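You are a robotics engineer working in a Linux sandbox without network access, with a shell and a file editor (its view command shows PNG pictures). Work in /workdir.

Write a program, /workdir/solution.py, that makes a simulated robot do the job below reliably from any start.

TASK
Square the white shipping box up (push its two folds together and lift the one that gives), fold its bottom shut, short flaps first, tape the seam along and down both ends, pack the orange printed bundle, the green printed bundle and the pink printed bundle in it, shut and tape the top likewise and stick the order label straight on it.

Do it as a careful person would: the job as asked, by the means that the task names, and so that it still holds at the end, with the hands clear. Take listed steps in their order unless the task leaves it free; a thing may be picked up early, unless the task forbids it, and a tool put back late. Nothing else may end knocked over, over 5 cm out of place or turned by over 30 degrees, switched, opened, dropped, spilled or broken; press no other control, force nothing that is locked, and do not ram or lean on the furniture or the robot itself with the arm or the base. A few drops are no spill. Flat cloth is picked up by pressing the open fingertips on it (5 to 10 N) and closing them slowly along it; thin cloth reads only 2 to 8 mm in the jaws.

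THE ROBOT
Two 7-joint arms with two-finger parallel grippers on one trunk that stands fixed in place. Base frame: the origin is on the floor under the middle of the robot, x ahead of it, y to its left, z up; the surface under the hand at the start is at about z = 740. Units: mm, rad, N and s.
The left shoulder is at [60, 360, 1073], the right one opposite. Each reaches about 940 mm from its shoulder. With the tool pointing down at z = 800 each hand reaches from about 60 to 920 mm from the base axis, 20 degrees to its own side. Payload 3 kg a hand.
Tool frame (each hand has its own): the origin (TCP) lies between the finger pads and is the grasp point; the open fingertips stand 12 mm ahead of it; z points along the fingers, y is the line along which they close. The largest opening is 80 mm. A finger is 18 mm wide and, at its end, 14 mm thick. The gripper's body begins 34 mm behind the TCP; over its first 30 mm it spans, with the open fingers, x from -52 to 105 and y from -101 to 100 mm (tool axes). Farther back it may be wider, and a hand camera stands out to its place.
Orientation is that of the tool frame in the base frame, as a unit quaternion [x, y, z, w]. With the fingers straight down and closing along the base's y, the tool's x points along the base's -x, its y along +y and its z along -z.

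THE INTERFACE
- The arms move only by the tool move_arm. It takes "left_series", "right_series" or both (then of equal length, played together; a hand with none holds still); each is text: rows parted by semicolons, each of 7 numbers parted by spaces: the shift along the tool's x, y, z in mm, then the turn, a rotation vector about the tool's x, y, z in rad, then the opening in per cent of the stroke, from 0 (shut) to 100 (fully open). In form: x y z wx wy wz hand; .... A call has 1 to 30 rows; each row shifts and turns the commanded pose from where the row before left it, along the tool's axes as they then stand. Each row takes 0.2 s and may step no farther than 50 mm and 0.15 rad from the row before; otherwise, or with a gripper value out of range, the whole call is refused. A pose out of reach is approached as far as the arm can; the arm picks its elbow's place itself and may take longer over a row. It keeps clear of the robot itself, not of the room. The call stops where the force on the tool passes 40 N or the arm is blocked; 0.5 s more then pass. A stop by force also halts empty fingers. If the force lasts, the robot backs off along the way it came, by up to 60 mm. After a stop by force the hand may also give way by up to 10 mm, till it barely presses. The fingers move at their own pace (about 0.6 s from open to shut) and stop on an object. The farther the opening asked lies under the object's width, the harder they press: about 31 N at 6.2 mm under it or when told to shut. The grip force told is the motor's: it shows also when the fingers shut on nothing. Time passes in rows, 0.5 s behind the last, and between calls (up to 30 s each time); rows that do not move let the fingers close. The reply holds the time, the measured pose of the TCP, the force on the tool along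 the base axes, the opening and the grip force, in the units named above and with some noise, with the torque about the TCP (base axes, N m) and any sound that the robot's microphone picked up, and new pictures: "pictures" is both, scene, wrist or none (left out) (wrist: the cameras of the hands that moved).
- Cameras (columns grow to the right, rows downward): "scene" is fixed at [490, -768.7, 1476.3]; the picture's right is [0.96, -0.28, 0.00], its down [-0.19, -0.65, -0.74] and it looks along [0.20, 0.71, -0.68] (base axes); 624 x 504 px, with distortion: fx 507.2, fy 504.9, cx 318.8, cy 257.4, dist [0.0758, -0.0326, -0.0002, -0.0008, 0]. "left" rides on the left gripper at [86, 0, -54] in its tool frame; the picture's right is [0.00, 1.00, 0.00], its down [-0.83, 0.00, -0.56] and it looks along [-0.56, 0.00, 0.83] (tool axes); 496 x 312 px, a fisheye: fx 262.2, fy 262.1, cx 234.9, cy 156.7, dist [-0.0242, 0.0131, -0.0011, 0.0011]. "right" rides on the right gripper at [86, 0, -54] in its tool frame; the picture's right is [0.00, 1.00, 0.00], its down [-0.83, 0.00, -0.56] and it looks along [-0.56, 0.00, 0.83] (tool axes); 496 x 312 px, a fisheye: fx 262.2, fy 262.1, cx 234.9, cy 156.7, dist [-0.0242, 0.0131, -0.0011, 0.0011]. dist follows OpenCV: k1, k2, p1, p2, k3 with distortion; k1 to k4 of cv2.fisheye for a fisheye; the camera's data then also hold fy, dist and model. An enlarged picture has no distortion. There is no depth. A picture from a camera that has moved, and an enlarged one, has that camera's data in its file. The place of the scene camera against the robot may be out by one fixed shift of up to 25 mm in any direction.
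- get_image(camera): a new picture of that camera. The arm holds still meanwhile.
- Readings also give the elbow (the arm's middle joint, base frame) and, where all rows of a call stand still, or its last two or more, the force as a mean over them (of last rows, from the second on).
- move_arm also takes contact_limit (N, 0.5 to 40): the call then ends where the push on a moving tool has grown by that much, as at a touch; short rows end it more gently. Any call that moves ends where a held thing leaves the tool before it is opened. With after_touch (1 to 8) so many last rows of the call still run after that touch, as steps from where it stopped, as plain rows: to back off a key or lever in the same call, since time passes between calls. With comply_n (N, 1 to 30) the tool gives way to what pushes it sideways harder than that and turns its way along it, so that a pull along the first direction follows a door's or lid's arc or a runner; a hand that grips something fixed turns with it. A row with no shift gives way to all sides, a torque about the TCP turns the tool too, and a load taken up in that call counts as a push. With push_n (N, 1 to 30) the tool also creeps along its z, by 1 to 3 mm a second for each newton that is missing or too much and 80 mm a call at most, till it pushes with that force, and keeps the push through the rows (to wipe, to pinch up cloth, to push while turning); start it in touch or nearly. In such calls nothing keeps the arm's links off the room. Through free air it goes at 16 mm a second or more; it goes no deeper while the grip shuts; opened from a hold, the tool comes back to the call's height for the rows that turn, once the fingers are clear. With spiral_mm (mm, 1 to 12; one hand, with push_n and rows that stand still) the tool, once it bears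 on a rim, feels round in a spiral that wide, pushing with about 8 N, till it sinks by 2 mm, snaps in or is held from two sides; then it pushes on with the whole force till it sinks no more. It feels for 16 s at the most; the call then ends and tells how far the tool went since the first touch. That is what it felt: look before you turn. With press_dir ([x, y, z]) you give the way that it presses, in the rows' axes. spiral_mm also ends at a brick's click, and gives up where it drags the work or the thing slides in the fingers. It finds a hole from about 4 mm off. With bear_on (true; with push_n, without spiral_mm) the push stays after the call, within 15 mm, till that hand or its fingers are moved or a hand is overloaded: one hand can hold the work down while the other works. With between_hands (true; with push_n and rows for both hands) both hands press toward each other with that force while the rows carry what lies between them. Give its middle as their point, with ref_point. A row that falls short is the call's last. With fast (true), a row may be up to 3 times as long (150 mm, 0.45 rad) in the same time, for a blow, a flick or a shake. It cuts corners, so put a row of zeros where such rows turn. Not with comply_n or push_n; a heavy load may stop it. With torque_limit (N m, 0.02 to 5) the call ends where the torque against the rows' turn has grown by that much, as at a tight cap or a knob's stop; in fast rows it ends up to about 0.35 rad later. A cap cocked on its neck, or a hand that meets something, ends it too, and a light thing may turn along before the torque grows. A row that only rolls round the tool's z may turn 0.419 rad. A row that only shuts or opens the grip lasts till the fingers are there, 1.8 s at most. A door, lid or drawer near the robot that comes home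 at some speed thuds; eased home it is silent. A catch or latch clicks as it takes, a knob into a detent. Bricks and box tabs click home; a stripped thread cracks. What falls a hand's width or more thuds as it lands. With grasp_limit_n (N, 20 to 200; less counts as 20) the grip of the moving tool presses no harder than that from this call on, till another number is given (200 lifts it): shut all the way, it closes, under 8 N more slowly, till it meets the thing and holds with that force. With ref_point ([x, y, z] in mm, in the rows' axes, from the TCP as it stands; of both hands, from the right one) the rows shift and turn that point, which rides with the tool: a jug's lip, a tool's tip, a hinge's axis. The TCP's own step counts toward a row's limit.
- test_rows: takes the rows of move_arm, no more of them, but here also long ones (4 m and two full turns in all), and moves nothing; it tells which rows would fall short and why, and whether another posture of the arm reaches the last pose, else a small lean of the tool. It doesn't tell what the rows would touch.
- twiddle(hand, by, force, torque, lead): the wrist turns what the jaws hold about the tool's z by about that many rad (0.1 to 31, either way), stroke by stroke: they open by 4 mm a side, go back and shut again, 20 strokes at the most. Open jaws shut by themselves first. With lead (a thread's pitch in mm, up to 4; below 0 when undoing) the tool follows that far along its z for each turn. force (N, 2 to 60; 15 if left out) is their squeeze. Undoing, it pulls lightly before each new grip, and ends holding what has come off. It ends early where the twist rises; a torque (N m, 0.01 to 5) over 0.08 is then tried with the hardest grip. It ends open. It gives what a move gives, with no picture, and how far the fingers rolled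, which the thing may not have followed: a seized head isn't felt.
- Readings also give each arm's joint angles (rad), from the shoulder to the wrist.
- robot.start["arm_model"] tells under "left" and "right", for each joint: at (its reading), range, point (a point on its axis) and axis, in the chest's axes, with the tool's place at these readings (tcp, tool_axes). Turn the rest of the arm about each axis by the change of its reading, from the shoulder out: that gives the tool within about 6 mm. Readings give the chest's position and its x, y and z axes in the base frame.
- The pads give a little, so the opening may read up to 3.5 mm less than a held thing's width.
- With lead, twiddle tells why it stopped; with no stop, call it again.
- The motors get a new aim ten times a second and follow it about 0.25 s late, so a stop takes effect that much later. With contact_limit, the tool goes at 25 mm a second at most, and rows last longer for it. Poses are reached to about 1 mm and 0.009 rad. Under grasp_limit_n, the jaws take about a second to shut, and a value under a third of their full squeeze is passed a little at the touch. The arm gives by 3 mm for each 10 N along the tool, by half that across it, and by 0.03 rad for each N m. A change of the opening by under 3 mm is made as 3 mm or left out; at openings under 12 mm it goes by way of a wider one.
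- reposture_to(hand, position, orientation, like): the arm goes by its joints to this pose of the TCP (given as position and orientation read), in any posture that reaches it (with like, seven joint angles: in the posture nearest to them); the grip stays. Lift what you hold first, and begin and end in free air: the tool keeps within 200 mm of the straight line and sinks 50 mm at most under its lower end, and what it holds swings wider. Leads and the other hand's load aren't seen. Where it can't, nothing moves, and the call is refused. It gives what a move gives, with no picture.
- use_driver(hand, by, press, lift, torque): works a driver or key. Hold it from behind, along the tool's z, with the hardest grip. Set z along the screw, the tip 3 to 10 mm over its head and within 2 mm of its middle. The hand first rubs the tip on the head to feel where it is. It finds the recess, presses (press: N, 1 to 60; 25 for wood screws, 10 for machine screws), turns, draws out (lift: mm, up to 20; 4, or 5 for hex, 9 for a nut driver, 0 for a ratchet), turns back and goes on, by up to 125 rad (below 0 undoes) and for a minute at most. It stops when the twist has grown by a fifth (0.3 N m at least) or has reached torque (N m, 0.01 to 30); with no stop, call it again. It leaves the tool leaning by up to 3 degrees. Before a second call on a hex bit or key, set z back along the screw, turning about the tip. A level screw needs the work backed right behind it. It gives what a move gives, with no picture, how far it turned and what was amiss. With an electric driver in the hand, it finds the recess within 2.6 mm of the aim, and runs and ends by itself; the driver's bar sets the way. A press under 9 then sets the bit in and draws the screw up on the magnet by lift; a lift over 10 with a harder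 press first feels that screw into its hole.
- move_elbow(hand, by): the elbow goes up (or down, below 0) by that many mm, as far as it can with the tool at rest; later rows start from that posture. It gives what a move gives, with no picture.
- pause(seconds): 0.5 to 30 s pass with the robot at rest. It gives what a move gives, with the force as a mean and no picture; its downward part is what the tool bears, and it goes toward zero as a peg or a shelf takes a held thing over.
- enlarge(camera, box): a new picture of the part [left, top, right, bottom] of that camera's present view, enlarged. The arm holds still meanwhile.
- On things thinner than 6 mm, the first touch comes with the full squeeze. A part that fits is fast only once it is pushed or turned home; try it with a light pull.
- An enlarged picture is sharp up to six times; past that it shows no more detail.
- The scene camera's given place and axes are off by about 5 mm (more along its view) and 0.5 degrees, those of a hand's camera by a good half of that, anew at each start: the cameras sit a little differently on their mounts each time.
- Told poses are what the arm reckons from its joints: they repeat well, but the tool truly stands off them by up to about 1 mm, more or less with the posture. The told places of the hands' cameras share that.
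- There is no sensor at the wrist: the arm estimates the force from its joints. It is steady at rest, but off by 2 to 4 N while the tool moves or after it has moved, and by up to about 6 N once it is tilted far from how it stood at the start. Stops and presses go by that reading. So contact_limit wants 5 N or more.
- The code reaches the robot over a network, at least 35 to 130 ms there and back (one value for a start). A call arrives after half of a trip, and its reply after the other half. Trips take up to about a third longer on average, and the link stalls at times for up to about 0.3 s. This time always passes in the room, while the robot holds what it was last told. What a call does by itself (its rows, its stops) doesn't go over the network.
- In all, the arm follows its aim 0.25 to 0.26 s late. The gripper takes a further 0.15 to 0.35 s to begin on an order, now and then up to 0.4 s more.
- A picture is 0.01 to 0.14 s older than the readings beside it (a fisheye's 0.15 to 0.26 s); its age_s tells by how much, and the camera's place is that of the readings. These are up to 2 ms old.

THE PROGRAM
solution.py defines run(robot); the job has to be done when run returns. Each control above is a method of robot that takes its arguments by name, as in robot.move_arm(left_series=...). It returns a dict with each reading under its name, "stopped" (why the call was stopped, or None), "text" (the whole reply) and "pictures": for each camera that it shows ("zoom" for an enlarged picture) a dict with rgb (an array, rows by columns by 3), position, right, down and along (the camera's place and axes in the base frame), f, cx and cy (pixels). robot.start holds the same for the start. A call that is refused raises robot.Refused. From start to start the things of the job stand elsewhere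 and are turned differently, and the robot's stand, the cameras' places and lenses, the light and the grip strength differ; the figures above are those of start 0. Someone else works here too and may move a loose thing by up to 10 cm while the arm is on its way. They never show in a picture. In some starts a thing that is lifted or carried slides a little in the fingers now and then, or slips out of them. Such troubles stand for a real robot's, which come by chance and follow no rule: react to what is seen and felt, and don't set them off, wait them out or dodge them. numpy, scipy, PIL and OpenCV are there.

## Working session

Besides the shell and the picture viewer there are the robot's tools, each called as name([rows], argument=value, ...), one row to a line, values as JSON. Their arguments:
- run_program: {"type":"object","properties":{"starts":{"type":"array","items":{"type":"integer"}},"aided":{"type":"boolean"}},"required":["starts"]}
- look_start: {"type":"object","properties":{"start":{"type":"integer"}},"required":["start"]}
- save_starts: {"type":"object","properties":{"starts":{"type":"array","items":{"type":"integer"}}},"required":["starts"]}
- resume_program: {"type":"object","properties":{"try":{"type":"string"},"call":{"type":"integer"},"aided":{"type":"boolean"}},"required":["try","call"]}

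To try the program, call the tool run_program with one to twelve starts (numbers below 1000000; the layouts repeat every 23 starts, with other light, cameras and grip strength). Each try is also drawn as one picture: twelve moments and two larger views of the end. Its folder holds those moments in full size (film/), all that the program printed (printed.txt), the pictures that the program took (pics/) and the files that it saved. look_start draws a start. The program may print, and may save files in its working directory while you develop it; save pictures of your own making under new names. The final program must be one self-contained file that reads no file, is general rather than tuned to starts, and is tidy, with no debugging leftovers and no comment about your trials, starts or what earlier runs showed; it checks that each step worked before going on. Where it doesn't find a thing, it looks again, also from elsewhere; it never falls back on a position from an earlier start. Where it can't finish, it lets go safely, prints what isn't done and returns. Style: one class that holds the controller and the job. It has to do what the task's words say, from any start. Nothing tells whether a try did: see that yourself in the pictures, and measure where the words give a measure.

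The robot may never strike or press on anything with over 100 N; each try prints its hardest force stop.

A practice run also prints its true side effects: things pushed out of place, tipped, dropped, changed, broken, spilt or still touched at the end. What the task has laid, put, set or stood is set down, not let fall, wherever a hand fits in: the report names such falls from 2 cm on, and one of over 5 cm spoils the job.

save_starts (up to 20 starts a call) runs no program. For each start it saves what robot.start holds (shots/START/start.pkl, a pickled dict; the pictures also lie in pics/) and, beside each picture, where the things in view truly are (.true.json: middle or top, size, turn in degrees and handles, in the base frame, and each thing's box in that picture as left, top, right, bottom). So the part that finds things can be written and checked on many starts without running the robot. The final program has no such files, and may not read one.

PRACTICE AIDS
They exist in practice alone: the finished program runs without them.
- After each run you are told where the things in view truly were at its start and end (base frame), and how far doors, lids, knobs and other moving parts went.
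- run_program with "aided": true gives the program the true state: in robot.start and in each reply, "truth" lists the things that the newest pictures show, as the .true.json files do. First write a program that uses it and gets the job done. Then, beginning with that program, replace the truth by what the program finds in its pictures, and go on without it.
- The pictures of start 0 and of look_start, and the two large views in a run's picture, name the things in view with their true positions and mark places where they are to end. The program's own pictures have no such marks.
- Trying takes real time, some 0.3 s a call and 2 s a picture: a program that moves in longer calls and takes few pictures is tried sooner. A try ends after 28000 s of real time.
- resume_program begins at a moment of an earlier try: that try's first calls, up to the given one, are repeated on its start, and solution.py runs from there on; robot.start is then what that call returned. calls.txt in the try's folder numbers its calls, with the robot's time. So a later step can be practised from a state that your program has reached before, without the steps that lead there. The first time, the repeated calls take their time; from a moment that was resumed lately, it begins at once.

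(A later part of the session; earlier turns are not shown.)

run_program(starts=[53,54,55,56,57,58,59,60,61,62])

```text
start 53: the program ran to its end; ended at 1030 s after 388 calls; force stops 0; side effects: none; picture: runs/108_start53/film.png
truly, at the start (base frame, mm): white shipping box middle [666.0, 113.0, 742.0], turned -86.0 degrees; orange printed bundle middle [733.0, 300.0, 754.0], turned -4.0 degrees; white shipping box inside top [627.0, 111.0, 823.0], turned -86.0 degrees; green printed bundle middle [843.0, 400.0, 754.0], turned 2.0 degrees; pink printed bundle middle [779.0, 493.0, 754.0], turned -15.0 degrees; order label middle [897.0, -426.0, 815.0], turned -92.0 degrees; white shipping box back bottom flap middle [590.0, -52.0, 751.0], turned to 0.0 degrees (shut 90.0, open 0.0); white shipping box right bottom flap middle [597.0, -107.0, 745.0], turned to -0.0 degrees (shut 90.0, open 0.0); white shipping box back wall middle [676.0, -47.0, 751.0], turned to 178.0 degrees (shut 90.0, open 0.0); white shipping box right wall middle [680.0, -102.0, 745.0], turned to 2.0 degrees (shut 90.0, open 0.0); white shipping box back top flap middle [762.0, -41.0, 751.0], turned to 0.0 degrees (shut 90.0, open 0.0); white shipping box right top flap middle [762.0, -97.0, 745.0], turned to -0.0 degrees (shut 90.0, open 0.0); white shipping box left bottom flap middle [581.0, 163.0, 748.0], turned to 0.0 degrees (shut 90.0, open 0.0); white shipping box front bottom flap middle [580.0, 108.0, 742.0], turned to 0.0 degrees (shut 90.0, open 0.0); white shipping box left wall middle [663.0, 168.0, 748.0], turned to 2.0 degrees (shut 90.0, open 0.0); red tape gun middle [800.0, -247.0, 769.0], turned 11.0 degrees
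truly, at the end (base frame, mm): white shipping box middle [671.0, -90.0, 787.0], turned 166.0 degrees; order label middle [679.0, -45.0, 835.0], turned -104.0 degrees; white shipping box front top flap middle [681.0, -51.0, 833.0], turned to 90.2 degrees (shut 90.0, open 0.0); white shipping box right top flap middle [597.0, 14.0, 829.0], turned to 89.9 degrees (shut 90.0, open 0.0); white shipping box back top flap middle [698.0, 30.0, 833.0], turned to 90.2 degrees (shut 90.0, open 0.0); white shipping box right wall middle [557.0, 24.0, 787.0], turned to 88.7 degrees (shut 90.0, open 0.0)
truly, parts that move: white shipping box back bottom flap turns from 90 (shut) to 0 (open) degrees: 0 at the start, -0.2 to 90.4 on the way, 90 at the end; white shipping box right bottom flap turns from 90 (shut) to 0 (open) degrees: -0 at the start, -0 to 153.8 on the way, 89.7 at the end; white shipping box back wall turns from 90 (shut) to 0 (open) degrees: 178 at the start, 45 to 178 on the way, 91.3 at the end; white shipping box right wall turns from 90 (shut) to 0 (open) degrees: 2 at the start, 2 to 135 on the way, 88.7 at the end; white shipping box back top flap turns from 90 (shut) to 0 (open) degrees: 0 at the start, -145.4 to 90.3 on the way, 90.2 at the end; white shipping box right top flap turns from 90 (shut) to 0 (open) degrees: -0 at the start, -0 to 124.7 on the way, 89.9 at the end; white shipping box left bottom flap turns from 90 (shut) to 0 (open) degrees: 0 at the start, 0 to 152.2 on the way, 89.7 at the end; white shipping box front bottom flap turns from 90 (shut) to 0 (open) degrees: 0 at the start, 0 to 90.4 on the way, 90 at the end
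The box is packed, taped and labelled.

start 54: the program ran to its end; ended at 958 s after 358 calls; force stops 0; side effects: order label is still touched; picture: runs/108_start54/film.png
truly, at the start (base frame, mm): orange printed bundle middle [714.0, 252.0, 754.0], turned -3.0 degrees; white shipping box inside top [663.0, 70.0, 823.0], turned -90.0 degrees; green printed bundle middle [603.0, 434.0, 754.0], turned 99.0 degrees; pink printed bundle middle [801.0, 433.0, 754.0], turned -82.0 degrees; order label middle [695.0, -482.0, 815.0], turned -95.0 degrees; white shipping box back bottom flap middle [617.0, -90.0, 751.0], turned to 0.0 degrees (shut 90.0, open 0.0); white shipping box right bottom flap middle [621.0, -145.0, 745.0], turned to -0.0 degrees (shut 90.0, open 0.0); white shipping box front bottom flap middle [617.0, 70.0, 742.0], turned to 0.0 degrees (shut 90.0, open 0.0); white shipping box back wall middle [703.0, -90.0, 751.0], turned to 178.0 degrees (shut 90.0, open 0.0); white shipping box right wall middle [703.0, -145.0, 745.0], turned to 2.0 degrees (shut 90.0, open 0.0); white shipping box left bottom flap middle [621.0, 125.0, 748.0], turned to 0.0 degrees (shut 90.0, open 0.0); white shipping box left wall middle [703.0, 125.0, 748.0], turned to 2.0 degrees (shut 90.0, open 0.0); white shipping box back top flap middle [789.0, -90.0, 751.0], turned to 0.0 degrees (shut 90.0, open 0.0); red tape gun middle [732.0, -285.0, 769.0], turned 0.0 degrees; white shipping box front top flap middle [789.0, 70.0, 742.0], turned to 0.0 degrees (shut 90.0, open 0.0)
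truly, at the end (base frame, mm): white shipping box middle [641.0, -104.0, 787.0], turned 169.0 degrees; order label middle [539.0, -318.0, 1075.0], turned 0.0 degrees; white shipping box front top flap middle [648.0, -64.0, 833.0], turned to 90.2 degrees (shut 90.0, open 0.0); white shipping box right top flap middle [560.0, -5.0, 829.0], turned to 90.0 degrees (shut 90.0, open 0.0); red tape gun middle [730.0, -285.0, 769.0], turned 1.0 degrees; white shipping box back top flap middle [661.0, 18.0, 833.0], turned to 90.3 degrees (shut 90.0, open 0.0); white shipping box back wall middle [669.0, 58.0, 787.0], turned to 90.8 degrees (shut 90.0, open 0.0); label feeder middle [721.0, -484.0, 777.0], turned -95.0 degrees
truly, parts that move: white shipping box back bottom flap turns from 90 (shut) to 0 (open) degrees: 0 at the start, -0.1 to 90.4 on the way, 90 at the end; white shipping box right bottom flap turns from 90 (shut) to 0 (open) degrees: -0 at the start, -0 to 150.1 on the way, 89.8 at the end; white shipping box front bottom flap turns from 90 (shut) to 0 (open) degrees: 0 at the start, 0 to 90.5 on the way, 90 at the end; white shipping box back wall turns from 90 (shut) to 0 (open) degrees: 178 at the start, 45 to 178 on the way, 90.8 at the end; white shipping box right wall turns from 90 (shut) to 0 (open) degrees: 2 at the start, 2 to 135 on the way, 89.2 at the end; white shipping box left bottom flap turns from 90 (shut) to 0 (open) degrees: 0 at the start, 0 to 154 on the way, 89.7 at the end; white shipping box left wall turns from 90 (shut) to 0 (open) degrees: 2 at the start, 2 to 135 on the way, 89.2 at the end; white shipping box back top flap turns from 90 (shut) to 0 (open) degrees: 0 at the start, -145.8 to 90.3 on the way, 90.3 at the end
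Could not stick the label on: it found no way there; nothing moved.
Not done: stick the label on, take the hands away.

start 55: the program ran to its end; ended at 425 s after 159 calls; force stops 0; side effects: none; picture: runs/108_start55/film.png
truly, at the start (base frame, mm): orange printed bundle middle [728.0, 265.0, 754.0], turned 1.0 degrees; white shipping box inside top [663.0, 70.0, 823.0], turned -90.0 degrees; green printed bundle middle [734.0, 340.0, 754.0], turned -1.0 degrees; pink printed bundle middle [740.0, 415.0, 754.0], turned 0.0 degrees; order label middle [773.0, -465.0, 815.0], turned -90.0 degrees; white shipping box back bottom flap middle [617.0, -90.0, 751.0], turned to 0.0 degrees (shut 90.0, open 0.0); white shipping box right bottom flap middle [621.0, -145.0, 745.0], turned to -0.0 degrees (shut 90.0, open 0.0); white shipping box back wall middle [703.0, -90.0, 751.0], turned to 178.0 degrees (shut 90.0, open 0.0); white shipping box right wall middle [703.0, -145.0, 745.0], turned to 2.0 degrees (shut 90.0, open 0.0); white shipping box back top flap middle [789.0, -90.0, 751.0], turned to 0.0 degrees (shut 90.0, open 0.0); white shipping box right top flap middle [785.0, -145.0, 745.0], turned to -0.0 degrees (shut 90.0, open 0.0); white shipping box front bottom flap middle [617.0, 70.0, 742.0], turned to 0.0 degrees (shut 90.0, open 0.0); red tape gun middle [742.0, -326.0, 769.0], turned 2.0 degrees; white shipping box left bottom flap middle [621.0, 125.0, 748.0], turned to 0.0 degrees (shut 90.0, open 0.0); white shipping box front top flap middle [789.0, 70.0, 742.0], turned to 0.0 degrees (shut 90.0, open 0.0); white shipping box left wall middle [703.0, 125.0, 748.0], turned to 2.0 degrees (shut 90.0, open 0.0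)
truly, at the end (base frame, mm): white shipping box middle [642.0, -110.0, 866.0], turned -12.0 degrees; orange printed bundle middle [728.0, 265.0, 754.0], turned 1.0 degrees; white shipping box inside top [658.0, -30.0, 906.0], turned -12.0 degrees; green printed bundle middle [734.0, 340.0, 754.0], turned -1.0 degrees; pink printed bundle middle [740.0, 415.0, 754.0], turned 0.0 degrees; order label middle [773.0, -465.0, 815.0], turned -90.0 degrees; white shipping box front bottom flap middle [650.0, -70.0, 913.0], turned to 88.6 degrees (shut 90.0, open 0.0); white shipping box left bottom flap middle [564.0, -11.0, 906.0], turned to 92.7 degrees (shut 90.0, open 0.0); white shipping box back bottom flap middle [667.0, 10.0, 913.0], turned to 88.9 degrees (shut 90.0, open 0.0); white shipping box back wall middle [675.0, 50.0, 866.0], turned to 90.0 degrees (shut 90.0, open 0.0); white shipping box left wall middle [524.0, -2.0, 866.0], turned to 90.0 degrees (shut 90.0, open 0.0); red tape gun middle [686.0, -346.0, 767.0], turned 51.0 degrees; white shipping box right bottom flap middle [753.0, -50.0, 906.0], turned to 93.0 degrees (shut 90.0, open 0.0); white shipping box front top flap middle [642.0, -110.0, 780.0], turned to 0.7 degrees (shut 90.0, open 0.0)
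truly, parts that move: white shipping box back bottom flap turns from 90 (shut) to 0 (open) degrees: 0 at the start, -0.1 to 90.5 on the way, 88.9 at the end; white shipping box right bottom flap turns from 90 (shut) to 0 (open) degrees: -0 at the start, -0 to 152.9 on the way, 93 at the end; white shipping box back wall turns from 90 (shut) to 0 (open) degrees: 178 at the start, 45 to 178 on the way, 90 at the end; white shipping box right wall turns from 90 (shut) to 0 (open) degrees: 2 at the start, 2 to 135 on the way, 90 at the end; white shipping box back top flap turns from 90 (shut) to 0 (open) degrees: 0 at the start, -0.1 to 1 on the way, 1 at the end; white shipping box right top flap turns from 90 (shut) to 0 (open) degrees: -0 at the start, -0 to -0 on the way, -0 at the end; white shipping box front bottom flap turns from 90 (shut) to 0 (open) degrees: 0 at the start, -0.1 to 90.5 on the way, 88.6 at the end; white shipping box left bottom flap turns from 90 (shut) to 0 (open) degrees: 0 at the start, 0 to 152.6 on the way, 92.7 at the end
Could not tape the bottom: not found: gun.
Not done: tape the bottom, turn it over, spread the top flaps, pack the orange bundle, pack the green bundle, pack the pink bundle, fold the short top flaps, fold the long top flaps, tape the top, stick the label on, take the hands away.

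start 56: the program ran to its end; ended at 420 s after 149 calls; force stops 1, the hardest at 40 N; side effects: none; picture: runs/108_start56/film.png
truly, at the start (base frame, mm): white shipping box middle [728.0, 143.0, 742.0], turned -99.0 degrees; orange printed bundle middle [744.0, 346.0, 754.0], turned -174.0 degrees; white shipping box inside top [689.0, 150.0, 823.0], turned -99.0 degrees; green printed bundle middle [785.0, 444.0, 754.0], turned -1.0 degrees; pink printed bundle middle [719.0, 562.0, 754.0], turned 160.0 degrees; order label middle [756.0, -412.0, 815.0], turned -81.0 degrees; white shipping box back bottom flap middle [617.0, -1.0, 751.0], turned to 0.0 degrees (shut 90.0, open 0.0); white shipping box right bottom flap middle [612.0, -56.0, 745.0], turned to -0.0 degrees (shut 90.0, open 0.0); white shipping box back wall middle [702.0, -15.0, 751.0], turned to 178.0 degrees (shut 90.0, open 0.0); white shipping box front bottom flap middle [642.0, 157.0, 742.0], turned to 0.0 degrees (shut 90.0, open 0.0); white shipping box left bottom flap middle [655.0, 211.0, 748.0], turned to 0.0 degrees (shut 90.0, open 0.0); white shipping box back top flap middle [787.0, -28.0, 751.0], turned to 0.0 degrees (shut 90.0, open 0.0); white shipping box left wall middle [737.0, 198.0, 748.0], turned to 2.0 degrees (shut 90.0, open 0.0)
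truly, at the end (base frame, mm): white shipping box middle [535.0, -13.0, 866.0], turned -24.0 degrees; orange printed bundle middle [744.0, 346.0, 754.0], turned -174.0 degrees; white shipping box inside top [568.0, 62.0, 906.0], turned -24.0 degrees; green printed bundle middle [785.0, 444.0, 754.0], turned -1.0 degrees; pink printed bundle middle [719.0, 562.0, 754.0], turned 160.0 degrees; order label middle [756.0, -412.0, 815.0], turned -81.0 degrees; white shipping box back bottom flap middle [582.0, 109.0, 936.0], turned to 53.8 degrees (shut 90.0, open 0.0); white shipping box left bottom flap middle [478.0, 103.0, 906.0], turned to 93.0 degrees (shut 90.0, open 0.0); white shipping box back wall middle [595.0, 139.0, 866.0], turned to 87.7 degrees (shut 90.0, open 0.0); white shipping box left wall middle [440.0, 118.0, 866.0], turned to 92.3 degrees (shut 90.0, open 0.0); white shipping box front bottom flap middle [546.0, 11.0, 943.0], turned to 39.8 degrees (shut 90.0, open 0.0); white shipping box right bottom flap middle [653.0, 23.0, 905.0], turned to 94.0 degrees (shut 90.0, open 0.0); white shipping box back top flap middle [595.0, 139.0, 780.0], turned to 0.8 degrees (shut 90.0, open 0.0); white shipping box left top flap middle [440.0, 118.0, 784.0], turned to 0.0 degrees (shut 90.0, open 0.0)
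truly, parts that move: white shipping box back bottom flap turns from 90 (shut) to 0 (open) degrees: 0 at the start, -0.2 to 91.1 on the way, 53.8 at the end; white shipping box right bottom flap turns from 90 (shut) to 0 (open) degrees: -0 at the start, -0 to 154.2 on the way, 94 at the end; white shipping box back wall turns from 90 (shut) to 0 (open) degrees: 178 at the start, 45 to 178 on the way, 87.7 at the end; white shipping box front bottom flap turns from 90 (shut) to 0 (open) degrees: 0 at the start, -0.3 to 90.4 on the way, 39.8 at the end; white shipping box left bottom flap turns from 90 (shut) to 0 (open) degrees: 0 at the start, 0 to 152.7 on the way, 93 at the end; white shipping box back top flap turns from 90 (shut) to 0 (open) degrees: 0 at the start, -0.3 to 5.4 on the way, 0.8 at the end; white shipping box left wall turns from 90 (shut) to 0 (open) degrees: 2 at the start, 2 to 135 on the way, 92.3 at the end; white shipping box left top flap turns from 90 (shut) to 0 (open) degrees: 0 at the start, 0 to 0 on the way, 0 at the end
Could not tape the bottom: the tape does not run along the seam.
Not done: tape the bottom, turn it over, spread the top flaps, pack the orange bundle, pack the green bundle, pack the pink bundle, fold the short top flaps, fold the long top flaps, tape the top, stick the label on, take the hands away.

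start 57: the program ran to its end; ended at 1128 s after 429 calls; force stops 0; side effects: none; picture: runs/108_start57/film.png
truly, at the start (base frame, mm): orange printed bundle middle [777.0, 271.0, 754.0], turned 3.0 degrees; white shipping box inside top [696.0, 88.0, 823.0], turned -87.0 degrees; green printed bundle middle [734.0, 340.0, 754.0], turned -1.0 degrees; pink printed bundle middle [707.0, 462.0, 754.0], turned 148.0 degrees; order label middle [731.0, -485.0, 815.0], turned -102.0 degrees; white shipping box right bottom flap middle [663.0, -128.0, 745.0], turned to -0.0 degrees (shut 90.0, open 0.0); white shipping box back bottom flap middle [657.0, -73.0, 751.0], turned to 0.0 degrees (shut 90.0, open 0.0); white shipping box right wall middle [746.0, -125.0, 745.0], turned to 2.0 degrees (shut 90.0, open 0.0); white shipping box back wall middle [743.0, -69.0, 751.0], turned to 178.0 degrees (shut 90.0, open 0.0); red tape gun middle [741.0, -297.0, 769.0], turned -6.0 degrees; white shipping box right top flap middle [828.0, -121.0, 745.0], turned to -0.0 degrees (shut 90.0, open 0.0); white shipping box back top flap middle [829.0, -66.0, 751.0], turned to 0.0 degrees (shut 90.0, open 0.0); white shipping box left bottom flap middle [651.0, 142.0, 748.0], turned to 0.0 degrees (shut 90.0, open 0.0); white shipping box front bottom flap middle [649.0, 86.0, 742.0], turned to 0.0 degrees (shut 90.0, open 0.0); white shipping box left wall middle [733.0, 145.0, 748.0], turned to 2.0 degrees (shut 90.0, open 0.0); white shipping box front top flap middle [822.0, 94.0, 742.0], turned to 0.0 degrees (shut 90.0, open 0.0)
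truly, at the end (base frame, mm): white shipping box middle [636.0, -115.0, 787.0], turned 168.0 degrees; order label middle [646.0, -73.0, 835.0], turned -101.0 degrees; white shipping box front top flap middle [644.0, -76.0, 833.0], turned to 90.2 degrees (shut 90.0, open 0.0); white shipping box right top flap middle [558.0, -15.0, 829.0], turned to 89.9 degrees (shut 90.0, open 0.0); red tape gun middle [738.0, -294.0, 769.0], turned -7.0 degrees; white shipping box back top flap middle [659.0, 5.0, 833.0], turned to 90.2 degrees (shut 90.0, open 0.0); white shipping box left top flap middle [746.0, -55.0, 829.0], turned to 89.9 degrees (shut 90.0, open 0.0)
truly, parts that move: white shipping box right bottom flap turns from 90 (shut) to 0 (open) degrees: -0 at the start, -0 to 154.5 on the way, 89.7 at the end; white shipping box back bottom flap turns from 90 (shut) to 0 (open) degrees: 0 at the start, -0.3 to 90.5 on the way, 90 at the end; white shipping box right wall turns from 90 (shut) to 0 (open) degrees: 2 at the start, 2 to 135 on the way, 89.2 at the end; white shipping box back wall turns from 90 (shut) to 0 (open) degrees: 178 at the start, 45 to 178 on the way, 90.8 at the end; white shipping box right top flap turns from 90 (shut) to 0 (open) degrees: -0 at the start, -0 to 126.8 on the way, 89.9 at the end; white shipping box back top flap turns from 90 (shut) to 0 (open) degrees: 0 at the start, -146.5 to 90.3 on the way, 90.2 at the end; white shipping box left bottom flap turns from 90 (shut) to 0 (open) degrees: 0 at the start, 0 to 152.5 on the way, 89.7 at the end; white shipping box front bottom flap turns from 90 (shut) to 0 (open) degrees: 0 at the start, 0 to 90.4 on the way, 90 at the end
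The box is packed, taped and labelled.

start 58: the program ran to its end; ended at 1032 s after 385 calls; force stops 0; side effects: none; picture: runs/108_start58/film.png
truly, at the start (base frame, mm): white shipping box middle [697.0, 0.0, 742.0], turned -77.0 degrees; orange printed bundle middle [865.0, 190.0, 754.0], turned 176.0 degrees; white shipping box inside top [659.0, -9.0, 823.0], turned -77.0 degrees; green printed bundle middle [837.0, 299.0, 754.0], turned -8.0 degrees; pink printed bundle middle [776.0, 466.0, 754.0], turned -23.0 degrees; order label middle [715.0, -538.0, 815.0], turned -98.0 degrees; white shipping box left wall middle [685.0, 53.0, 748.0], turned to 2.0 degrees (shut 90.0, open 0.0); white shipping box back bottom flap middle [649.0, -175.0, 751.0], turned to 0.0 degrees (shut 90.0, open 0.0); white shipping box left top flap middle [765.0, 72.0, 748.0], turned to 0.0 degrees (shut 90.0, open 0.0); white shipping box left bottom flap middle [604.0, 35.0, 748.0], turned to 0.0 degrees (shut 90.0, open 0.0); white shipping box right bottom flap middle [666.0, -228.0, 745.0], turned to -0.0 degrees (shut 90.0, open 0.0); white shipping box back wall middle [733.0, -156.0, 751.0], turned to 178.0 degrees (shut 90.0, open 0.0); white shipping box right wall middle [746.0, -210.0, 745.0], turned to 2.0 degrees (shut 90.0, open 0.0); white shipping box front top flap middle [781.0, 19.0, 742.0], turned to 0.0 degrees (shut 90.0, open 0.0); white shipping box front bottom flap middle [613.0, -20.0, 742.0], turned to 0.0 degrees (shut 90.0, open 0.0); red tape gun middle [772.0, -345.0, 769.0], turned 4.0 degrees
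truly, at the end (base frame, mm): white shipping box middle [670.0, -157.0, 787.0], turned 165.0 degrees; order label middle [676.0, -112.0, 835.0], turned -104.0 degrees; white shipping box front top flap middle [680.0, -118.0, 833.0], turned to 90.2 degrees (shut 90.0, open 0.0); white shipping box right top flap middle [596.0, -52.0, 829.0], turned to 89.9 degrees (shut 90.0, open 0.0); white shipping box right wall middle [557.0, -42.0, 787.0], turned to 88.5 degrees (shut 90.0, open 0.0); white shipping box back top flap middle [698.0, -37.0, 833.0], turned to 90.2 degrees (shut 90.0, open 0.0); white shipping box left top flap middle [782.0, -103.0, 829.0], turned to 89.9 degrees (shut 90.0, open 0.0)
truly, parts that move: white shipping box left wall turns from 90 (shut) to 0 (open) degrees: 2 at the start, 2 to 135 on the way, 88.5 at the end; white shipping box back bottom flap turns from 90 (shut) to 0 (open) degrees: 0 at the start, 0 to 90.5 on the way, 90 at the end; white shipping box left top flap turns from 90 (shut) to 0 (open) degrees: 0 at the start, 0 to 125.8 on the way, 89.9 at the end; white shipping box left bottom flap turns from 90 (shut) to 0 (open) degrees: 0 at the start, 0 to 151.1 on the way, 89.7 at the end; white shipping box right bottom flap turns from 90 (shut) to 0 (open) degrees: -0 at the start, -0 to 155.2 on the way, 89.7 at the end; white shipping box back wall turns from 90 (shut) to 0 (open) degrees: 178 at the start, 45 to 178 on the way, 91.5 at the end; white shipping box right wall turns from 90 (shut) to 0 (open) degrees: 2 at the start, 2 to 135 on the way, 88.5 at the end; white shipping box front top flap turns from 90 (shut) to 0 (open) degrees: 0 at the start, -150.2 to 90.3 on the way, 90.2 at the end
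The box is packed, taped and labelled.

start 59: the program ran to its end; ended at 1051 s after 388 calls; force stops 0; side effects: none; picture: runs/108_start59/film.png
truly, at the start (base frame, mm): white shipping box middle [703.0, 20.0, 742.0], turned -90.0 degrees; orange printed bundle middle [728.0, 215.0, 754.0], turned 1.0 degrees; white shipping box inside top [663.0, 20.0, 823.0], turned -90.0 degrees; green printed bundle middle [734.0, 290.0, 754.0], turned -1.0 degrees; pink printed bundle middle [751.0, 448.0, 754.0], turned 126.0 degrees; order label middle [773.0, -515.0, 815.0], turned -90.0 degrees; white shipping box back bottom flap middle [617.0, -140.0, 751.0], turned to 0.0 degrees (shut 90.0, open 0.0); white shipping box left bottom flap middle [621.0, 75.0, 748.0], turned to 0.0 degrees (shut 90.0, open 0.0); white shipping box back wall middle [703.0, -140.0, 751.0], turned to 178.0 degrees (shut 90.0, open 0.0); white shipping box left wall middle [703.0, 75.0, 748.0], turned to 2.0 degrees (shut 90.0, open 0.0); red tape gun middle [742.0, -376.0, 769.0], turned 2.0 degrees; white shipping box front bottom flap middle [617.0, 20.0, 742.0], turned to 0.0 degrees (shut 90.0, open 0.0); white shipping box back top flap middle [789.0, -140.0, 751.0], turned to 0.0 degrees (shut 90.0, open 0.0); white shipping box left top flap middle [785.0, 75.0, 748.0], turned to 0.0 degrees (shut 90.0, open 0.0)
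truly, at the end (base frame, mm): white shipping box middle [637.0, -144.0, 787.0], turned 167.0 degrees; order label middle [645.0, -99.0, 835.0], turned -103.0 degrees; white shipping box front top flap middle [646.0, -105.0, 833.0], turned to 90.2 degrees (shut 90.0, open 0.0); white shipping box right top flap middle [561.0, -42.0, 829.0], turned to 89.9 degrees (shut 90.0, open 0.0); white shipping box back top flap middle [663.0, -24.0, 833.0], turned to 90.2 degrees (shut 90.0, open 0.0); red tape gun middle [723.0, -350.0, 769.0], turned 3.0 degrees; white shipping box left top flap middle [748.0, -87.0, 829.0], turned to 89.9 degrees (shut 90.0, open 0.0); white shipping box right wall middle [522.0, -33.0, 787.0], turned to 89.1 degrees (shut 90.0, open 0.0)
truly, parts that move: white shipping box back bottom flap turns from 90 (shut) to 0 (open) degrees: 0 at the start, -0.2 to 90.5 on the way, 90 at the end; white shipping box left bottom flap turns from 90 (shut) to 0 (open) degrees: 0 at the start, 0 to 152.9 on the way, 89.7 at the end; white shipping box back wall turns from 90 (shut) to 0 (open) degrees: 178 at the start, 45 to 178 on the way, 90.9 at the end; white shipping box left wall turns from 90 (shut) to 0 (open) degrees: 2 at the start, 2 to 135 on the way, 89.1 at the end; white shipping box front bottom flap turns from 90 (shut) to 0 (open) degrees: 0 at the start, 0 to 90.5 on the way, 90 at the end; white shipping box back top flap turns from 90 (shut) to 0 (open) degrees: 0 at the start, -146.5 to 90.3 on the way, 90.2 at the end; white shipping box left top flap turns from 90 (shut) to 0 (open) degrees: 0 at the start, 0 to 128.2 on the way, 89.9 at the end; white shipping box front top flap turns from 90 (shut) to 0 (open) degrees: 0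 at the start, -150.8 to 90.3 on the way, 90.2 at the end
The box is packed, taped and labelled.

start 60: the program ran to its end; ended at 805 s after 284 calls; force stops 1, the hardest at 40 N; side effects: none; picture: runs/108_start60/film.png
truly, at the start (base frame, mm): white shipping box middle [753.0, 20.0, 742.0], turned -90.0 degrees; orange printed bundle middle [719.0, 241.0, 754.0], turned -31.0 degrees; white shipping box inside top [713.0, 20.0, 823.0], turned -90.0 degrees; green printed bundle middle [827.0, 454.0, 754.0], turned 2.0 degrees; pink printed bundle middle [790.0, 365.0, 754.0], turned 0.0 degrees; order label middle [823.0, -515.0, 815.0], turned -90.0 degrees; white shipping box back bottom flap middle [667.0, -140.0, 751.0], turned to 0.0 degrees (shut 90.0, open 0.0); white shipping box right bottom flap middle [671.0, -195.0, 745.0], turned to -0.0 degrees (shut 90.0, open 0.0); white shipping box front bottom flap middle [667.0, 20.0, 742.0], turned to 0.0 degrees (shut 90.0, open 0.0); white shipping box back wall middle [753.0, -140.0, 751.0], turned to 178.0 degrees (shut 90.0, open 0.0); white shipping box left bottom flap middle [671.0, 75.0, 748.0], turned to 0.0 degrees (shut 90.0, open 0.0); white shipping box right wall middle [753.0, -195.0, 745.0], turned to 2.0 degrees (shut 90.0, open 0.0); white shipping box left wall middle [753.0, 75.0, 748.0], turned to 2.0 degrees (shut 90.0, open 0.0); white shipping box back top flap middle [839.0, -140.0, 751.0], turned to 0.0 degrees (shut 90.0, open 0.0)
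truly, at the end (base frame, mm): white shipping box middle [639.0, -185.0, 788.0], turned 154.0 degrees; orange printed bundle middle [694.0, -69.0, 762.0], turned 160.0 degrees; green printed bundle middle [659.0, -127.0, 762.0], turned 158.0 degrees; pink printed bundle middle [671.0, -123.0, 790.0], turned 155.0 degrees; order label middle [823.0, -515.0, 815.0], turned -90.0 degrees; white shipping box front top flap middle [622.0, -221.0, 839.0], turned to -82.6 degrees (shut 90.0, open 0.0); white shipping box right top flap middle [585.0, -67.0, 847.0], turned to 64.2 degrees (shut 90.0, open 0.0); white shipping box left top flap middle [765.0, -155.0, 847.0], turned to 64.3 degrees (shut 90.0, open 0.0); white shipping box back top flap middle [716.0, -27.0, 872.0], turned to -16.0 degrees (shut 90.0, open 0.0); white shipping box right wall middle [552.0, -51.0, 788.0], turned to 89.6 degrees (shut 90.0, open 0.0); white shipping box front bottom flap middle [657.0, -148.0, 742.0], turned to 89.6 degrees (shut 90.0, open 0.0)
truly, parts that move: white shipping box back bottom flap turns from 90 (shut) to 0 (open) degrees: 0 at the start, -0.4 to 90.4 on the way, 89.7 at the end; white shipping box right bottom flap turns from 90 (shut) to 0 (open) degrees: -0 at the start, -0 to 151.9 on the way, 89.7 at the end; white shipping box front bottom flap turns from 90 (shut) to 0 (open) degrees: 0 at the start, 0 to 90.4 on the way, 89.6 at the end; white shipping box back wall turns from 90 (shut) to 0 (open) degrees: 178 at the start, 45 to 178 on the way, 90.4 at the end; white shipping box left bottom flap turns from 90 (shut) to 0 (open) degrees: 0 at the start, 0 to 154.2 on the way, 89.7 at the end; white shipping box right wall turns from 90 (shut) to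 0 (open) degrees: 2 at the start, 2 to 135 on the way, 89.6 at the end; white shipping box left wall turns from 90 (shut) to 0 (open) degrees: 2 at the start, 2 to 135 on the way, 89.6 at the end; white shipping box back top flap turns from 90 (shut) to 0 (open) degrees: 0 at the start, -146.3 to 10.7 on the way, -16 at the end
Could not fold the long top flaps: stopped in row 17 (left hand): the force on the tool passed its limit at 40 N (the readings are from after the stop); the commanded pose is now the measured one.
Not done: fold the long top flaps, tape the top, stick the label on, take the hands away.

start 61: the program ran to its end; ended at 437 s after 156 calls; force stops 0; side effects: none; picture: runs/108_start61/film.png
truly, at the start (base frame, mm): white shipping box middle [703.0, 20.0, 742.0], turned -90.0 degrees; orange printed bundle middle [728.0, 215.0, 754.0], turned 1.0 degrees; white shipping box inside top [663.0, 20.0, 823.0], turned -90.0 degrees; green printed bundle middle [734.0, 290.0, 754.0], turned -1.0 degrees; pink printed bundle middle [794.0, 407.0, 754.0], turned -10.0 degrees; order label middle [773.0, -515.0, 815.0], turned -90.0 degrees; white shipping box back wall middle [703.0, -140.0, 751.0], turned to 178.0 degrees (shut 90.0, open 0.0); white shipping box back bottom flap middle [617.0, -140.0, 751.0], turned to 0.0 degrees (shut 90.0, open 0.0); white shipping box right bottom flap middle [621.0, -195.0, 745.0], turned to -0.0 degrees (shut 90.0, open 0.0); white shipping box right wall middle [703.0, -195.0, 745.0], turned to 2.0 degrees (shut 90.0, open 0.0); white shipping box back top flap middle [789.0, -140.0, 751.0], turned to 0.0 degrees (shut 90.0, open 0.0); white shipping box right top flap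 middle [785.0, -195.0, 745.0], turned to -0.0 degrees (shut 90.0, open 0.0); white shipping box left bottom flap middle [621.0, 75.0, 748.0], turned to 0.0 degrees (shut 90.0, open 0.0); white shipping box front bottom flap middle [617.0, 20.0, 742.0], turned to 0.0 degrees (shut 90.0, open 0.0); white shipping box left wall middle [703.0, 75.0, 748.0], turned to 2.0 degrees (shut 90.0, open 0.0); red tape gun middle [742.0, -376.0, 769.0], turned 2.0 degrees
truly, at the end (base frame, mm): white shipping box middle [541.0, -84.0, 866.0], turned -29.0 degrees; orange printed bundle middle [728.0, 215.0, 754.0], turned 1.0 degrees; white shipping box inside top [580.0, -12.0, 906.0], turned -29.0 degrees; green printed bundle middle [734.0, 290.0, 754.0], turned -1.0 degrees; pink printed bundle middle [794.0, 407.0, 754.0], turned -10.0 degrees; order label middle [773.0, -515.0, 815.0], turned -90.0 degrees; white shipping box front bottom flap middle [553.0, -62.0, 944.0], turned to 38.4 degrees (shut 90.0, open 0.0); white shipping box back bottom flap middle [598.0, 34.0, 936.0], turned to 53.6 degrees (shut 90.0, open 0.0); white shipping box left bottom flap middle [494.0, 36.0, 906.0], turned to 92.9 degrees (shut 90.0, open 0.0); white shipping box right bottom flap middle [661.0, -58.0, 906.0], turned to 93.8 degrees (shut 90.0, open 0.0); white shipping box left wall middle [457.0, 54.0, 866.0], turned to 92.3 degrees (shut 90.0, open 0.0); white shipping box back wall middle [614.0, 63.0, 866.0], turned to 87.7 degrees (shut 90.0, open 0.0); white shipping box right wall middle [698.0, -76.0, 866.0], turned to 92.3 degrees (shut 90.0, open 0.0); white shipping box front top flap middle [542.0, -84.0, 780.0], turned to 0.4 degrees (shut 90.0, open 0.0); white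 shipping box left top flap middle [457.0, 54.0, 784.0], turned to 0.0 degrees (shut 90.0, open 0.0); red tape gun middle [726.0, -340.0, 769.0], turned 5.0 degrees
truly, parts that move: white shipping box back wall turns from 90 (shut) to 0 (open) degrees: 178 at the start, 45 to 178 on the way, 87.7 at the end; white shipping box back bottom flap turns from 90 (shut) to 0 (open) degrees: 0 at the start, 0 to 90.7 on the way, 53.6 at the end; white shipping box right bottom flap turns from 90 (shut) to 0 (open) degrees: -0 at the start, -0 to 153.9 on the way, 93.8 at the end; white shipping box right wall turns from 90 (shut) to 0 (open) degrees: 2 at the start, 2 to 135 on the way, 92.3 at the end; white shipping box back top flap turns from 90 (shut) to 0 (open) degrees: 0 at the start, -0.4 to 5.5 on the way, 0.8 at the end; white shipping box right top flap turns from 90 (shut) to 0 (open) degrees: -0 at the start, -0 to -0 on the way, 0 at the end; white shipping box left bottom flap turns from 90 (shut) to 0 (open) degrees: 0 at the start, 0 to 152.5 on the way, 92.9 at the end; white shipping box front bottom flap turns from 90 (shut) to 0 (open) degrees: 0 at the start, 0 to 90.5 on the way, 38.4 at the end
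Could not tape the bottom: the tape does not run along the seam.
Not done: tape the bottom, turn it over, spread the top flaps, pack the orange bundle, pack the green bundle, pack the pink bundle, fold the short top flaps, fold the long top flaps, tape the top, stick the label on, take the hands away.

start 62: the program ran to its end; ended at 1069 s after 396 calls; force stops 0; side effects: none; picture: runs/108_start62/film.png
truly, at the start (base frame, mm): orange printed bundle middle [783.0, 159.0, 754.0], turned 5.0 degrees; white shipping box inside top [653.0, -30.0, 823.0], turned -90.0 degrees; green printed bundle middle [763.0, 240.0, 754.0], turned 176.0 degrees; pink printed bundle middle [922.0, 374.0, 754.0], turned -167.0 degrees; order label middle [768.0, -615.0, 815.0], turned -70.0 degrees; white shipping box back bottom flap middle [607.0, -190.0, 751.0], turned to 0.0 degrees (shut 90.0, open 0.0); white shipping box right bottom flap middle [611.0, -245.0, 745.0], turned to -0.0 degrees (shut 90.0, open 0.0); white shipping box back wall middle [694.0, -190.0, 751.0], turned to 178.0 degrees (shut 90.0, open 0.0); white shipping box right wall middle [694.0, -245.0, 745.0], turned to 2.0 degrees (shut 90.0, open 0.0); white shipping box front bottom flap middle [606.0, -30.0, 742.0], turned to 0.0 degrees (shut 90.0, open 0.0); white shipping box left bottom flap middle [610.0, 25.0, 748.0], turned to 0.0 degrees (shut 90.0, open 0.0); white shipping box back top flap middle [780.0, -189.0, 751.0], turned to 0.0 degrees (shut 90.0, open 0.0); white shipping box right top flap middle [776.0, -245.0, 745.0], turned to -0.0 degrees (shut 90.0, open 0.0); white shipping box left wall middle [692.0, 25.0, 748.0], turned to 2.0 degrees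 (shut 90.0, open 0.0); white shipping box front top flap middle [779.0, -29.0, 742.0], turned to 0.0 degrees (shut 90.0, open 0.0)
truly, at the end (base frame, mm): white shipping box middle [667.0, -150.0, 790.0], turned 163.0 degrees; order label middle [680.0, -108.0, 837.0], turned -107.0 degrees; white shipping box front top flap middle [679.0, -110.0, 835.0], turned to 90.2 degrees (shut 90.0, open 0.0); white shipping box right top flap middle [598.0, -43.0, 830.0], turned to 89.9 degrees (shut 90.0, open 0.0); white shipping box right wall middle [559.0, -32.0, 789.0], turned to 89.3 degrees (shut 90.0, open 0.0); white shipping box back top flap middle [701.0, -31.0, 833.0], turned to 90.2 degrees (shut 90.0, open 0.0); white shipping box left top flap middle [782.0, -99.0, 830.0], turned to 89.9 degrees (shut 90.0, open 0.0)
truly, parts that move: white shipping box back bottom flap turns from 90 (shut) to 0 (open) degrees: 0 at the start, -0.4 to 90.4 on the way, 89.2 at the end; white shipping box right bottom flap turns from 90 (shut) to 0 (open) degrees: -0 at the start, -0 to 151.1 on the way, 89.7 at the end; white shipping box back wall turns from 90 (shut) to 0 (open) degrees: 178 at the start, 45 to 178 on the way, 90.7 at the end; white shipping box right wall turns from 90 (shut) to 0 (open) degrees: 2 at the start, 2 to 135 on the way, 89.3 at the end; white shipping box front bottom flap turns from 90 (shut) to 0 (open) degrees: 0 at the start, 0 to 90.4 on the way, 89.2 at the end; white shipping box left bottom flap turns from 90 (shut) to 0 (open) degrees: 0 at the start, 0 to 151.8 on the way, 89.7 at the end; white shipping box back top flap turns from 90 (shut) to 0 (open) degrees: 0 at the start, -141.5 to 90.3 on the way, 90.2 at the end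; white shipping box right top flap turns from 90 (shut) to 0 (open) degrees: -0 at the start, -0 to 130.5 on the way, 89.9 at the end
The box is packed, taped and labelled.
```

```bash
cd /workdir; cp solution.py dev/final_108.py; for s in 54 55 56 60 61; do echo == $s; ls runs/108_start$s/pics | grep png | tr '\n' ' ' | sed 's/.png//g' | cut -c1-900; echo; ls runs/108_start$s/film | tr '\n' ' '; echo; done; sed -n 95,150p runs/108_start56/calls.txt | tr '\n' ';'; ls runs/108_start56; cat dev/lg.py; cat src/z_dev.py | head -120
```

```text
== 54
000_left 000_right 000_scene 001_left 002_right 008_left 009_right 012_left 013_right 022_left 023_right 041_left 042_right 065_left 066_right 075_left 076_right 090_left 091_right 105_right 110_right 113_right 168_right 170_left 171_right 191_left 192_right 200_left 201_right 206_left 218_right 226_left 227_right 232_left 246_right 255_left 256_right 261_left 275_right 283_left 284_right 297_left 298_right 320_right 325_right 328_right 378_right 380_left 381_right 385_right 394_right 397_left 

00_0s.png 01_29s.png 02_85s.png 03_109s.png 04_171s.png 05_242s.png 06_323s.png 07_405s.png 08_505s.png 09_623s.png 10_802s.png 11_958s.png 
== 55
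000_left 000_right 000_scene 001_left 002_right 008_left 009_right 012_left 013_right 022_left 023_right 041_left 042_right 065_left 066_right 075_left 076_right 091_left 092_right 105_right 110_right 119_right 123_right 173_right 178_right 180_right 182_right 

00_0s.png 01_23s.png 02_36s.png 03_86s.png 04_105s.png 05_126s.png 06_172s.png 07_206s.png 08_278s.png 09_328s.png 10_365s.png 11_425s.png 
== 56
000_left 000_right 000_scene 001_left 002_right 008_left 009_right 012_left 013_right 022_left 023_right 042_left 043_right 066_left 067_right 076_left 077_right 091_left 092_right 106_right 111_right 120_right 129_right 132_right 

00_0s.png 01_26s.png 02_37s.png 03_83s.png 04_102s.png 05_121s.png 06_138s.png 07_198s.png 08_262s.png 09_317s.png 10_358s.png 11_420s.png 
== 60
000_left 000_right 000_scene 001_left 002_right 008_left 009_right 012_left 013_right 022_left 023_right 041_left 042_right 065_left 066_right 075_left 076_right 090_left 091_right 105_right 110_right 119_right 122_right 173_right 176_left 177_right 196_left 197_right 205_left 206_right 211_left 224_right 232_left 233_right 238_left 251_right 260_left 261_right 266_left 279_right 286_left 287_right 301_left 302_right 

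00_0s.png 01_30s.png 02_80s.png 03_106s.png 04_138s.png 05_213s.png 06_284s.png 07_361s.png 08_449s.png 09_564s.png 10_662s.png 11_805s.png 
== 61
000_left 000_right 000_scene 001_left 002_right 008_left 009_right 012_left 013_right 022_left 023_right 041_left 042_right 065_left 066_right 075_left 076_right 090_left 091_right 105_right 110_right 119_right 128_right 137_right 140_right 

00_0s.png 01_25s.png 02_37s.png 03_87s.png 04_106s.png 05_127s.png 06_173s.png 07_209s.png 08_280s.png 09_338s.png 10_377s.png 11_437s.png 
95 287.4 s move_arm;96 290.9 s move_arm;97 291.0 s get_image;98 294.4 s move_arm;99 300.3 s move_arm;100 302.5 s move_arm;101 303.7 s move_arm;102 305.0 s move_arm;103 307.4 s move_arm;104 311.0 s move_arm;105 311.1 s get_image;106 313.0 s move_arm;107 314.2 s move_arm;108 314.3 s get_image;109 317.1 s move_arm;110 319.3 s move_arm;111 321.4 s move_arm;112 323.4 s move_arm;113 330.0 s move_arm;114 336.6 s move_arm;115 338.7 s move_arm;116 340.7 s move_arm;117 342.1 s move_arm;118 344.1 s move_arm;119 345.6 s move_arm;120 347.2 s move_arm;121 348.8 s move_arm;122 350.4 s move_arm;123 353.3 s move_arm;124 358.3 s move_arm;125 359.5 s move_arm;126 360.6 s move_arm;127 361.8 s move_arm;128 363.0 s move_arm;129 364.2 s move_arm;130 365.4 s move_arm;131 366.5 s move_arm;132 367.7 s move_arm;133 369.3 s move_arm;134 371.1 s move_arm;135 374.8 s move_arm;136 377.0 s move_arm;137 383.6 s move_arm;138 386.3 s move_arm;139 387.1 s move_arm;140 393.7 s move_arm;141 400.3 s move_arm;142 405.0 s move_arm;143 407.0 s move_arm;144 408.9 s move_arm;145 410.7 s move_arm;146 413.5 s move_arm;147 415.1 s move_arm;148 418.2 s reposture_to;149 420.3 s reposture_to;calls.txt
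film
film.png
pics
printed.txt
solution.py
import sys, re
# lg.py try first last [l|r|b] : compact log
t, a, b = sys.argv[1], int(sys.argv[2]), int(sys.argv[3]); w = sys.argv[4] if len(sys.argv) > 4 else 'r'
for line in open('/workdir/runs/%s/log.txt' % t):
    n = int(line.split()[0])
    if a <= n <= b:
        head, r, heard = line.rstrip('\n').split('|'); name = head.split()[2]; l = head[head.index('['):]
        f = lambda s: re.sub(r'\[ ', '[', s if 'j' in w else s[:s.index(' j[')]).strip()
        print(n, name[:9], *([f(l)] if w[0] in 'lb' else []), *([f(r)] if w[0] in 'rb' else []), heard.replace('rip', 'r').replace(', ', ''))

import pickle, os, inspect
VERBOSE = 0
import builtins, io
def print(*a, **k):
    b = io.StringIO(); builtins.print(*a, **k, file=b); t = b.getvalue(); open('detail.txt', 'a').write(t)
    if not QUIET or any(w in t for w in ('!!', 'FAILED', 'RETRY', 'NOT CUT', 'MOVED', '== end')): builtins.print(t.strip()[:260] if QUIET else t, end='\n' if QUIET else '')
np.set_printoptions(precision=1, suppress=True, linewidth=200)
class Proxy:
    def __init__(s, robot, n): s.r, s.n, s.Refused, s.start = robot, n, robot.Refused, robot.start
    def __getattr__(s, name):
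        f = getattr(s.r, name)
        def g(**k):
            s.n += 1
            return f(**k)
        return g
def brief(truth):
    o = []
    for t in truth:
        n = t['name']
        if n == 'white shipping box': o.insert(0, 'BOX%s y%.0f t%.0f' % ([int(v) for v in t['centre']], t['yaw'], t['tilt']))
        elif 'now' in t: o.append(''.join(w[0] for w in n.split()[3:]).replace('bw', 'Bw') + '=%.0f' % t['now'])
    return ' '.join(sorted(o))
class Dev(Packer):
    k = 0; T = {}; margin = {}
    def note(s, reply):
        r = super().note(reply)
        if 'truth' in reply: s.T = {**s.T, **{t['name']: t for t in reply['truth']}}; s.seen = reply['truth']
        lo, hi = np.array([-2.86,-1.73,-2.86,0.1,-2.86,-0.58,-3.65]), np.array([2.86,1.73,2.86,3.04,2.86,3.12,2.08])
        for h in HANDS:
            if h + '_joint angles' in reply:
                q = np.array(reply[h + '_joint angles']); m = np.minimum(q - lo, hi - q)
                if m.min() < s.margin.get(h, (9,))[0]: s.margin[h] = (round(float(m.min()), 2), 'j%d' % (m.argmin() + 1), s.robot.n)
        if reply.get('stopped') and 'changed' not in reply['stopped'] or 'out of reach' in reply['text']: print('  !! call', s.robot.n, reply.get('stopped'), [t[:200] for t in reply['text'].split('\n') if 'out of reach' in t])
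        with open('log.txt', 'a') as f: f.write('%d t%.0f %s %s | %s\n' % (s.robot.n, s.reading['time'], [x.function for x in inspect.stack()[1:6] if x.function not in ('move', 'both', 'note')][0], ' | '.join(' '.join(('%s f%s w%.0f j%s' % (s.pose(h)[0].round().astype(int), s.force(h), s.width(h), np.array(s.reading[h + '_joint angles']))).split()) for h in HANDS), reply.get('heard') or ''))
        if 'thud' in str(reply.get('heard')): print('  !! thud at', s.robot.n)
        return r
    def move(s, *a, **k):
        ok = super().move(*a, **k)
        for h in HANDS:
            d = s.pose(h)[0] - s.aim[h][0]; e = np.degrees(Rotation.from_matrix(s.pose(h)[1].T @ s.aim[h][1]).magnitude())
            if np.linalg.norm(d) > 4 + 0.8 * np.linalg.norm(s.force(h)) or e > 4: print('  ?? call', s.robot.n, h, d, '%.1f deg' % e, s.force(h), repr(s.reading['text'][:VERBOSE]))
        if GUNLOG and s.held is not None and s.width('right') > 15 and s.width('right') < 30:
            s.T = {}; s.note(s.robot.get_image(camera='scene')); s.gun_in_hand(True)
        return ok
    def log(s, *a): print('', *['%.2f' % v if isinstance(v, (float, np.floating)) else getattr(getattr(v, 'func', v), '__name__', v) for v in a], end=';')
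    def show(s, tag):
        o = [tag, '#%d' % s.robot.n, 't=%.0f' % s.reading['time']]
        for h in HANDS: o.append('%s%s f%s w%.0f' % (h[0].upper(), np.round(s.pose(h)[0]).astype(int), s.force(h), s.width(h)) + ' j%.1f,%.1f,%.1f' % tuple(s.reading[h + '_joint angles'][4:]))
        print(' '.join(' '.join(o).split()), s.heard[-30:])
    def trace(s, tag, pic=None):
        if TRACE or pic: s.show(tag)
        if TRACE > 1 if pic is None else pic:
            rep = s.note(s.robot.get_image(camera='scene')); s.k += 1
            cv2.imwrite('s%02d_%s.png' % (s.k, tag), rep['pictures']['scene']['rgb'][:, :, ::-1])
            if 'truth' in rep: print('     ', brief(rep['truth']))
#AIDS
def run(robot):
    first, n = 0, 0
    if RESUME:
        n, d = pickle.load(open('/workdir/runs/%s/at_%s.pkl' % RESUME, 'rb')); first = [a for a, *_ in STEPS].index(RESUME[1])
    p = Dev(Proxy(robot, n))
    if RESUME:
        p.__dict__.update(d); p.reading.update(robot.start)
        for h in HANDS:
            if np.linalg.norm(p.pose(h)[0] - p.aim[h][0]) > 3 + 0.45 * np.linalg.norm(p.force(h)): print('resync', h); p.aim[h] = p.pose(h)
    for name, fn in STEPS[first:]:
        pickle.dump((p.robot.n, {k: v for k, v in p.__dict__.items() if k not in ('robot', 'pictures', 'put_down')}), open('at_%s.pkl' % name, 'wb'))
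        print('==', name, p.robot.n, *['%s%s' % (h[0], m) for h, m in p.margin.items() if m[0] < 0.1]); p.margin = {}
        if name == STOP: return
        try: fn(p)
        except (RuntimeError, robot.Refused) as e:
            import traceback
            print('FAILED', e, [(f.name, f.lineno) for f in traceback.extract_tb(e.__traceback__)][1:]); p.trace('failed', True); print([p.reading[h + '_joint angles'] for h in HANDS]); return
    print('== end', p.robot.n, p.margin)
```

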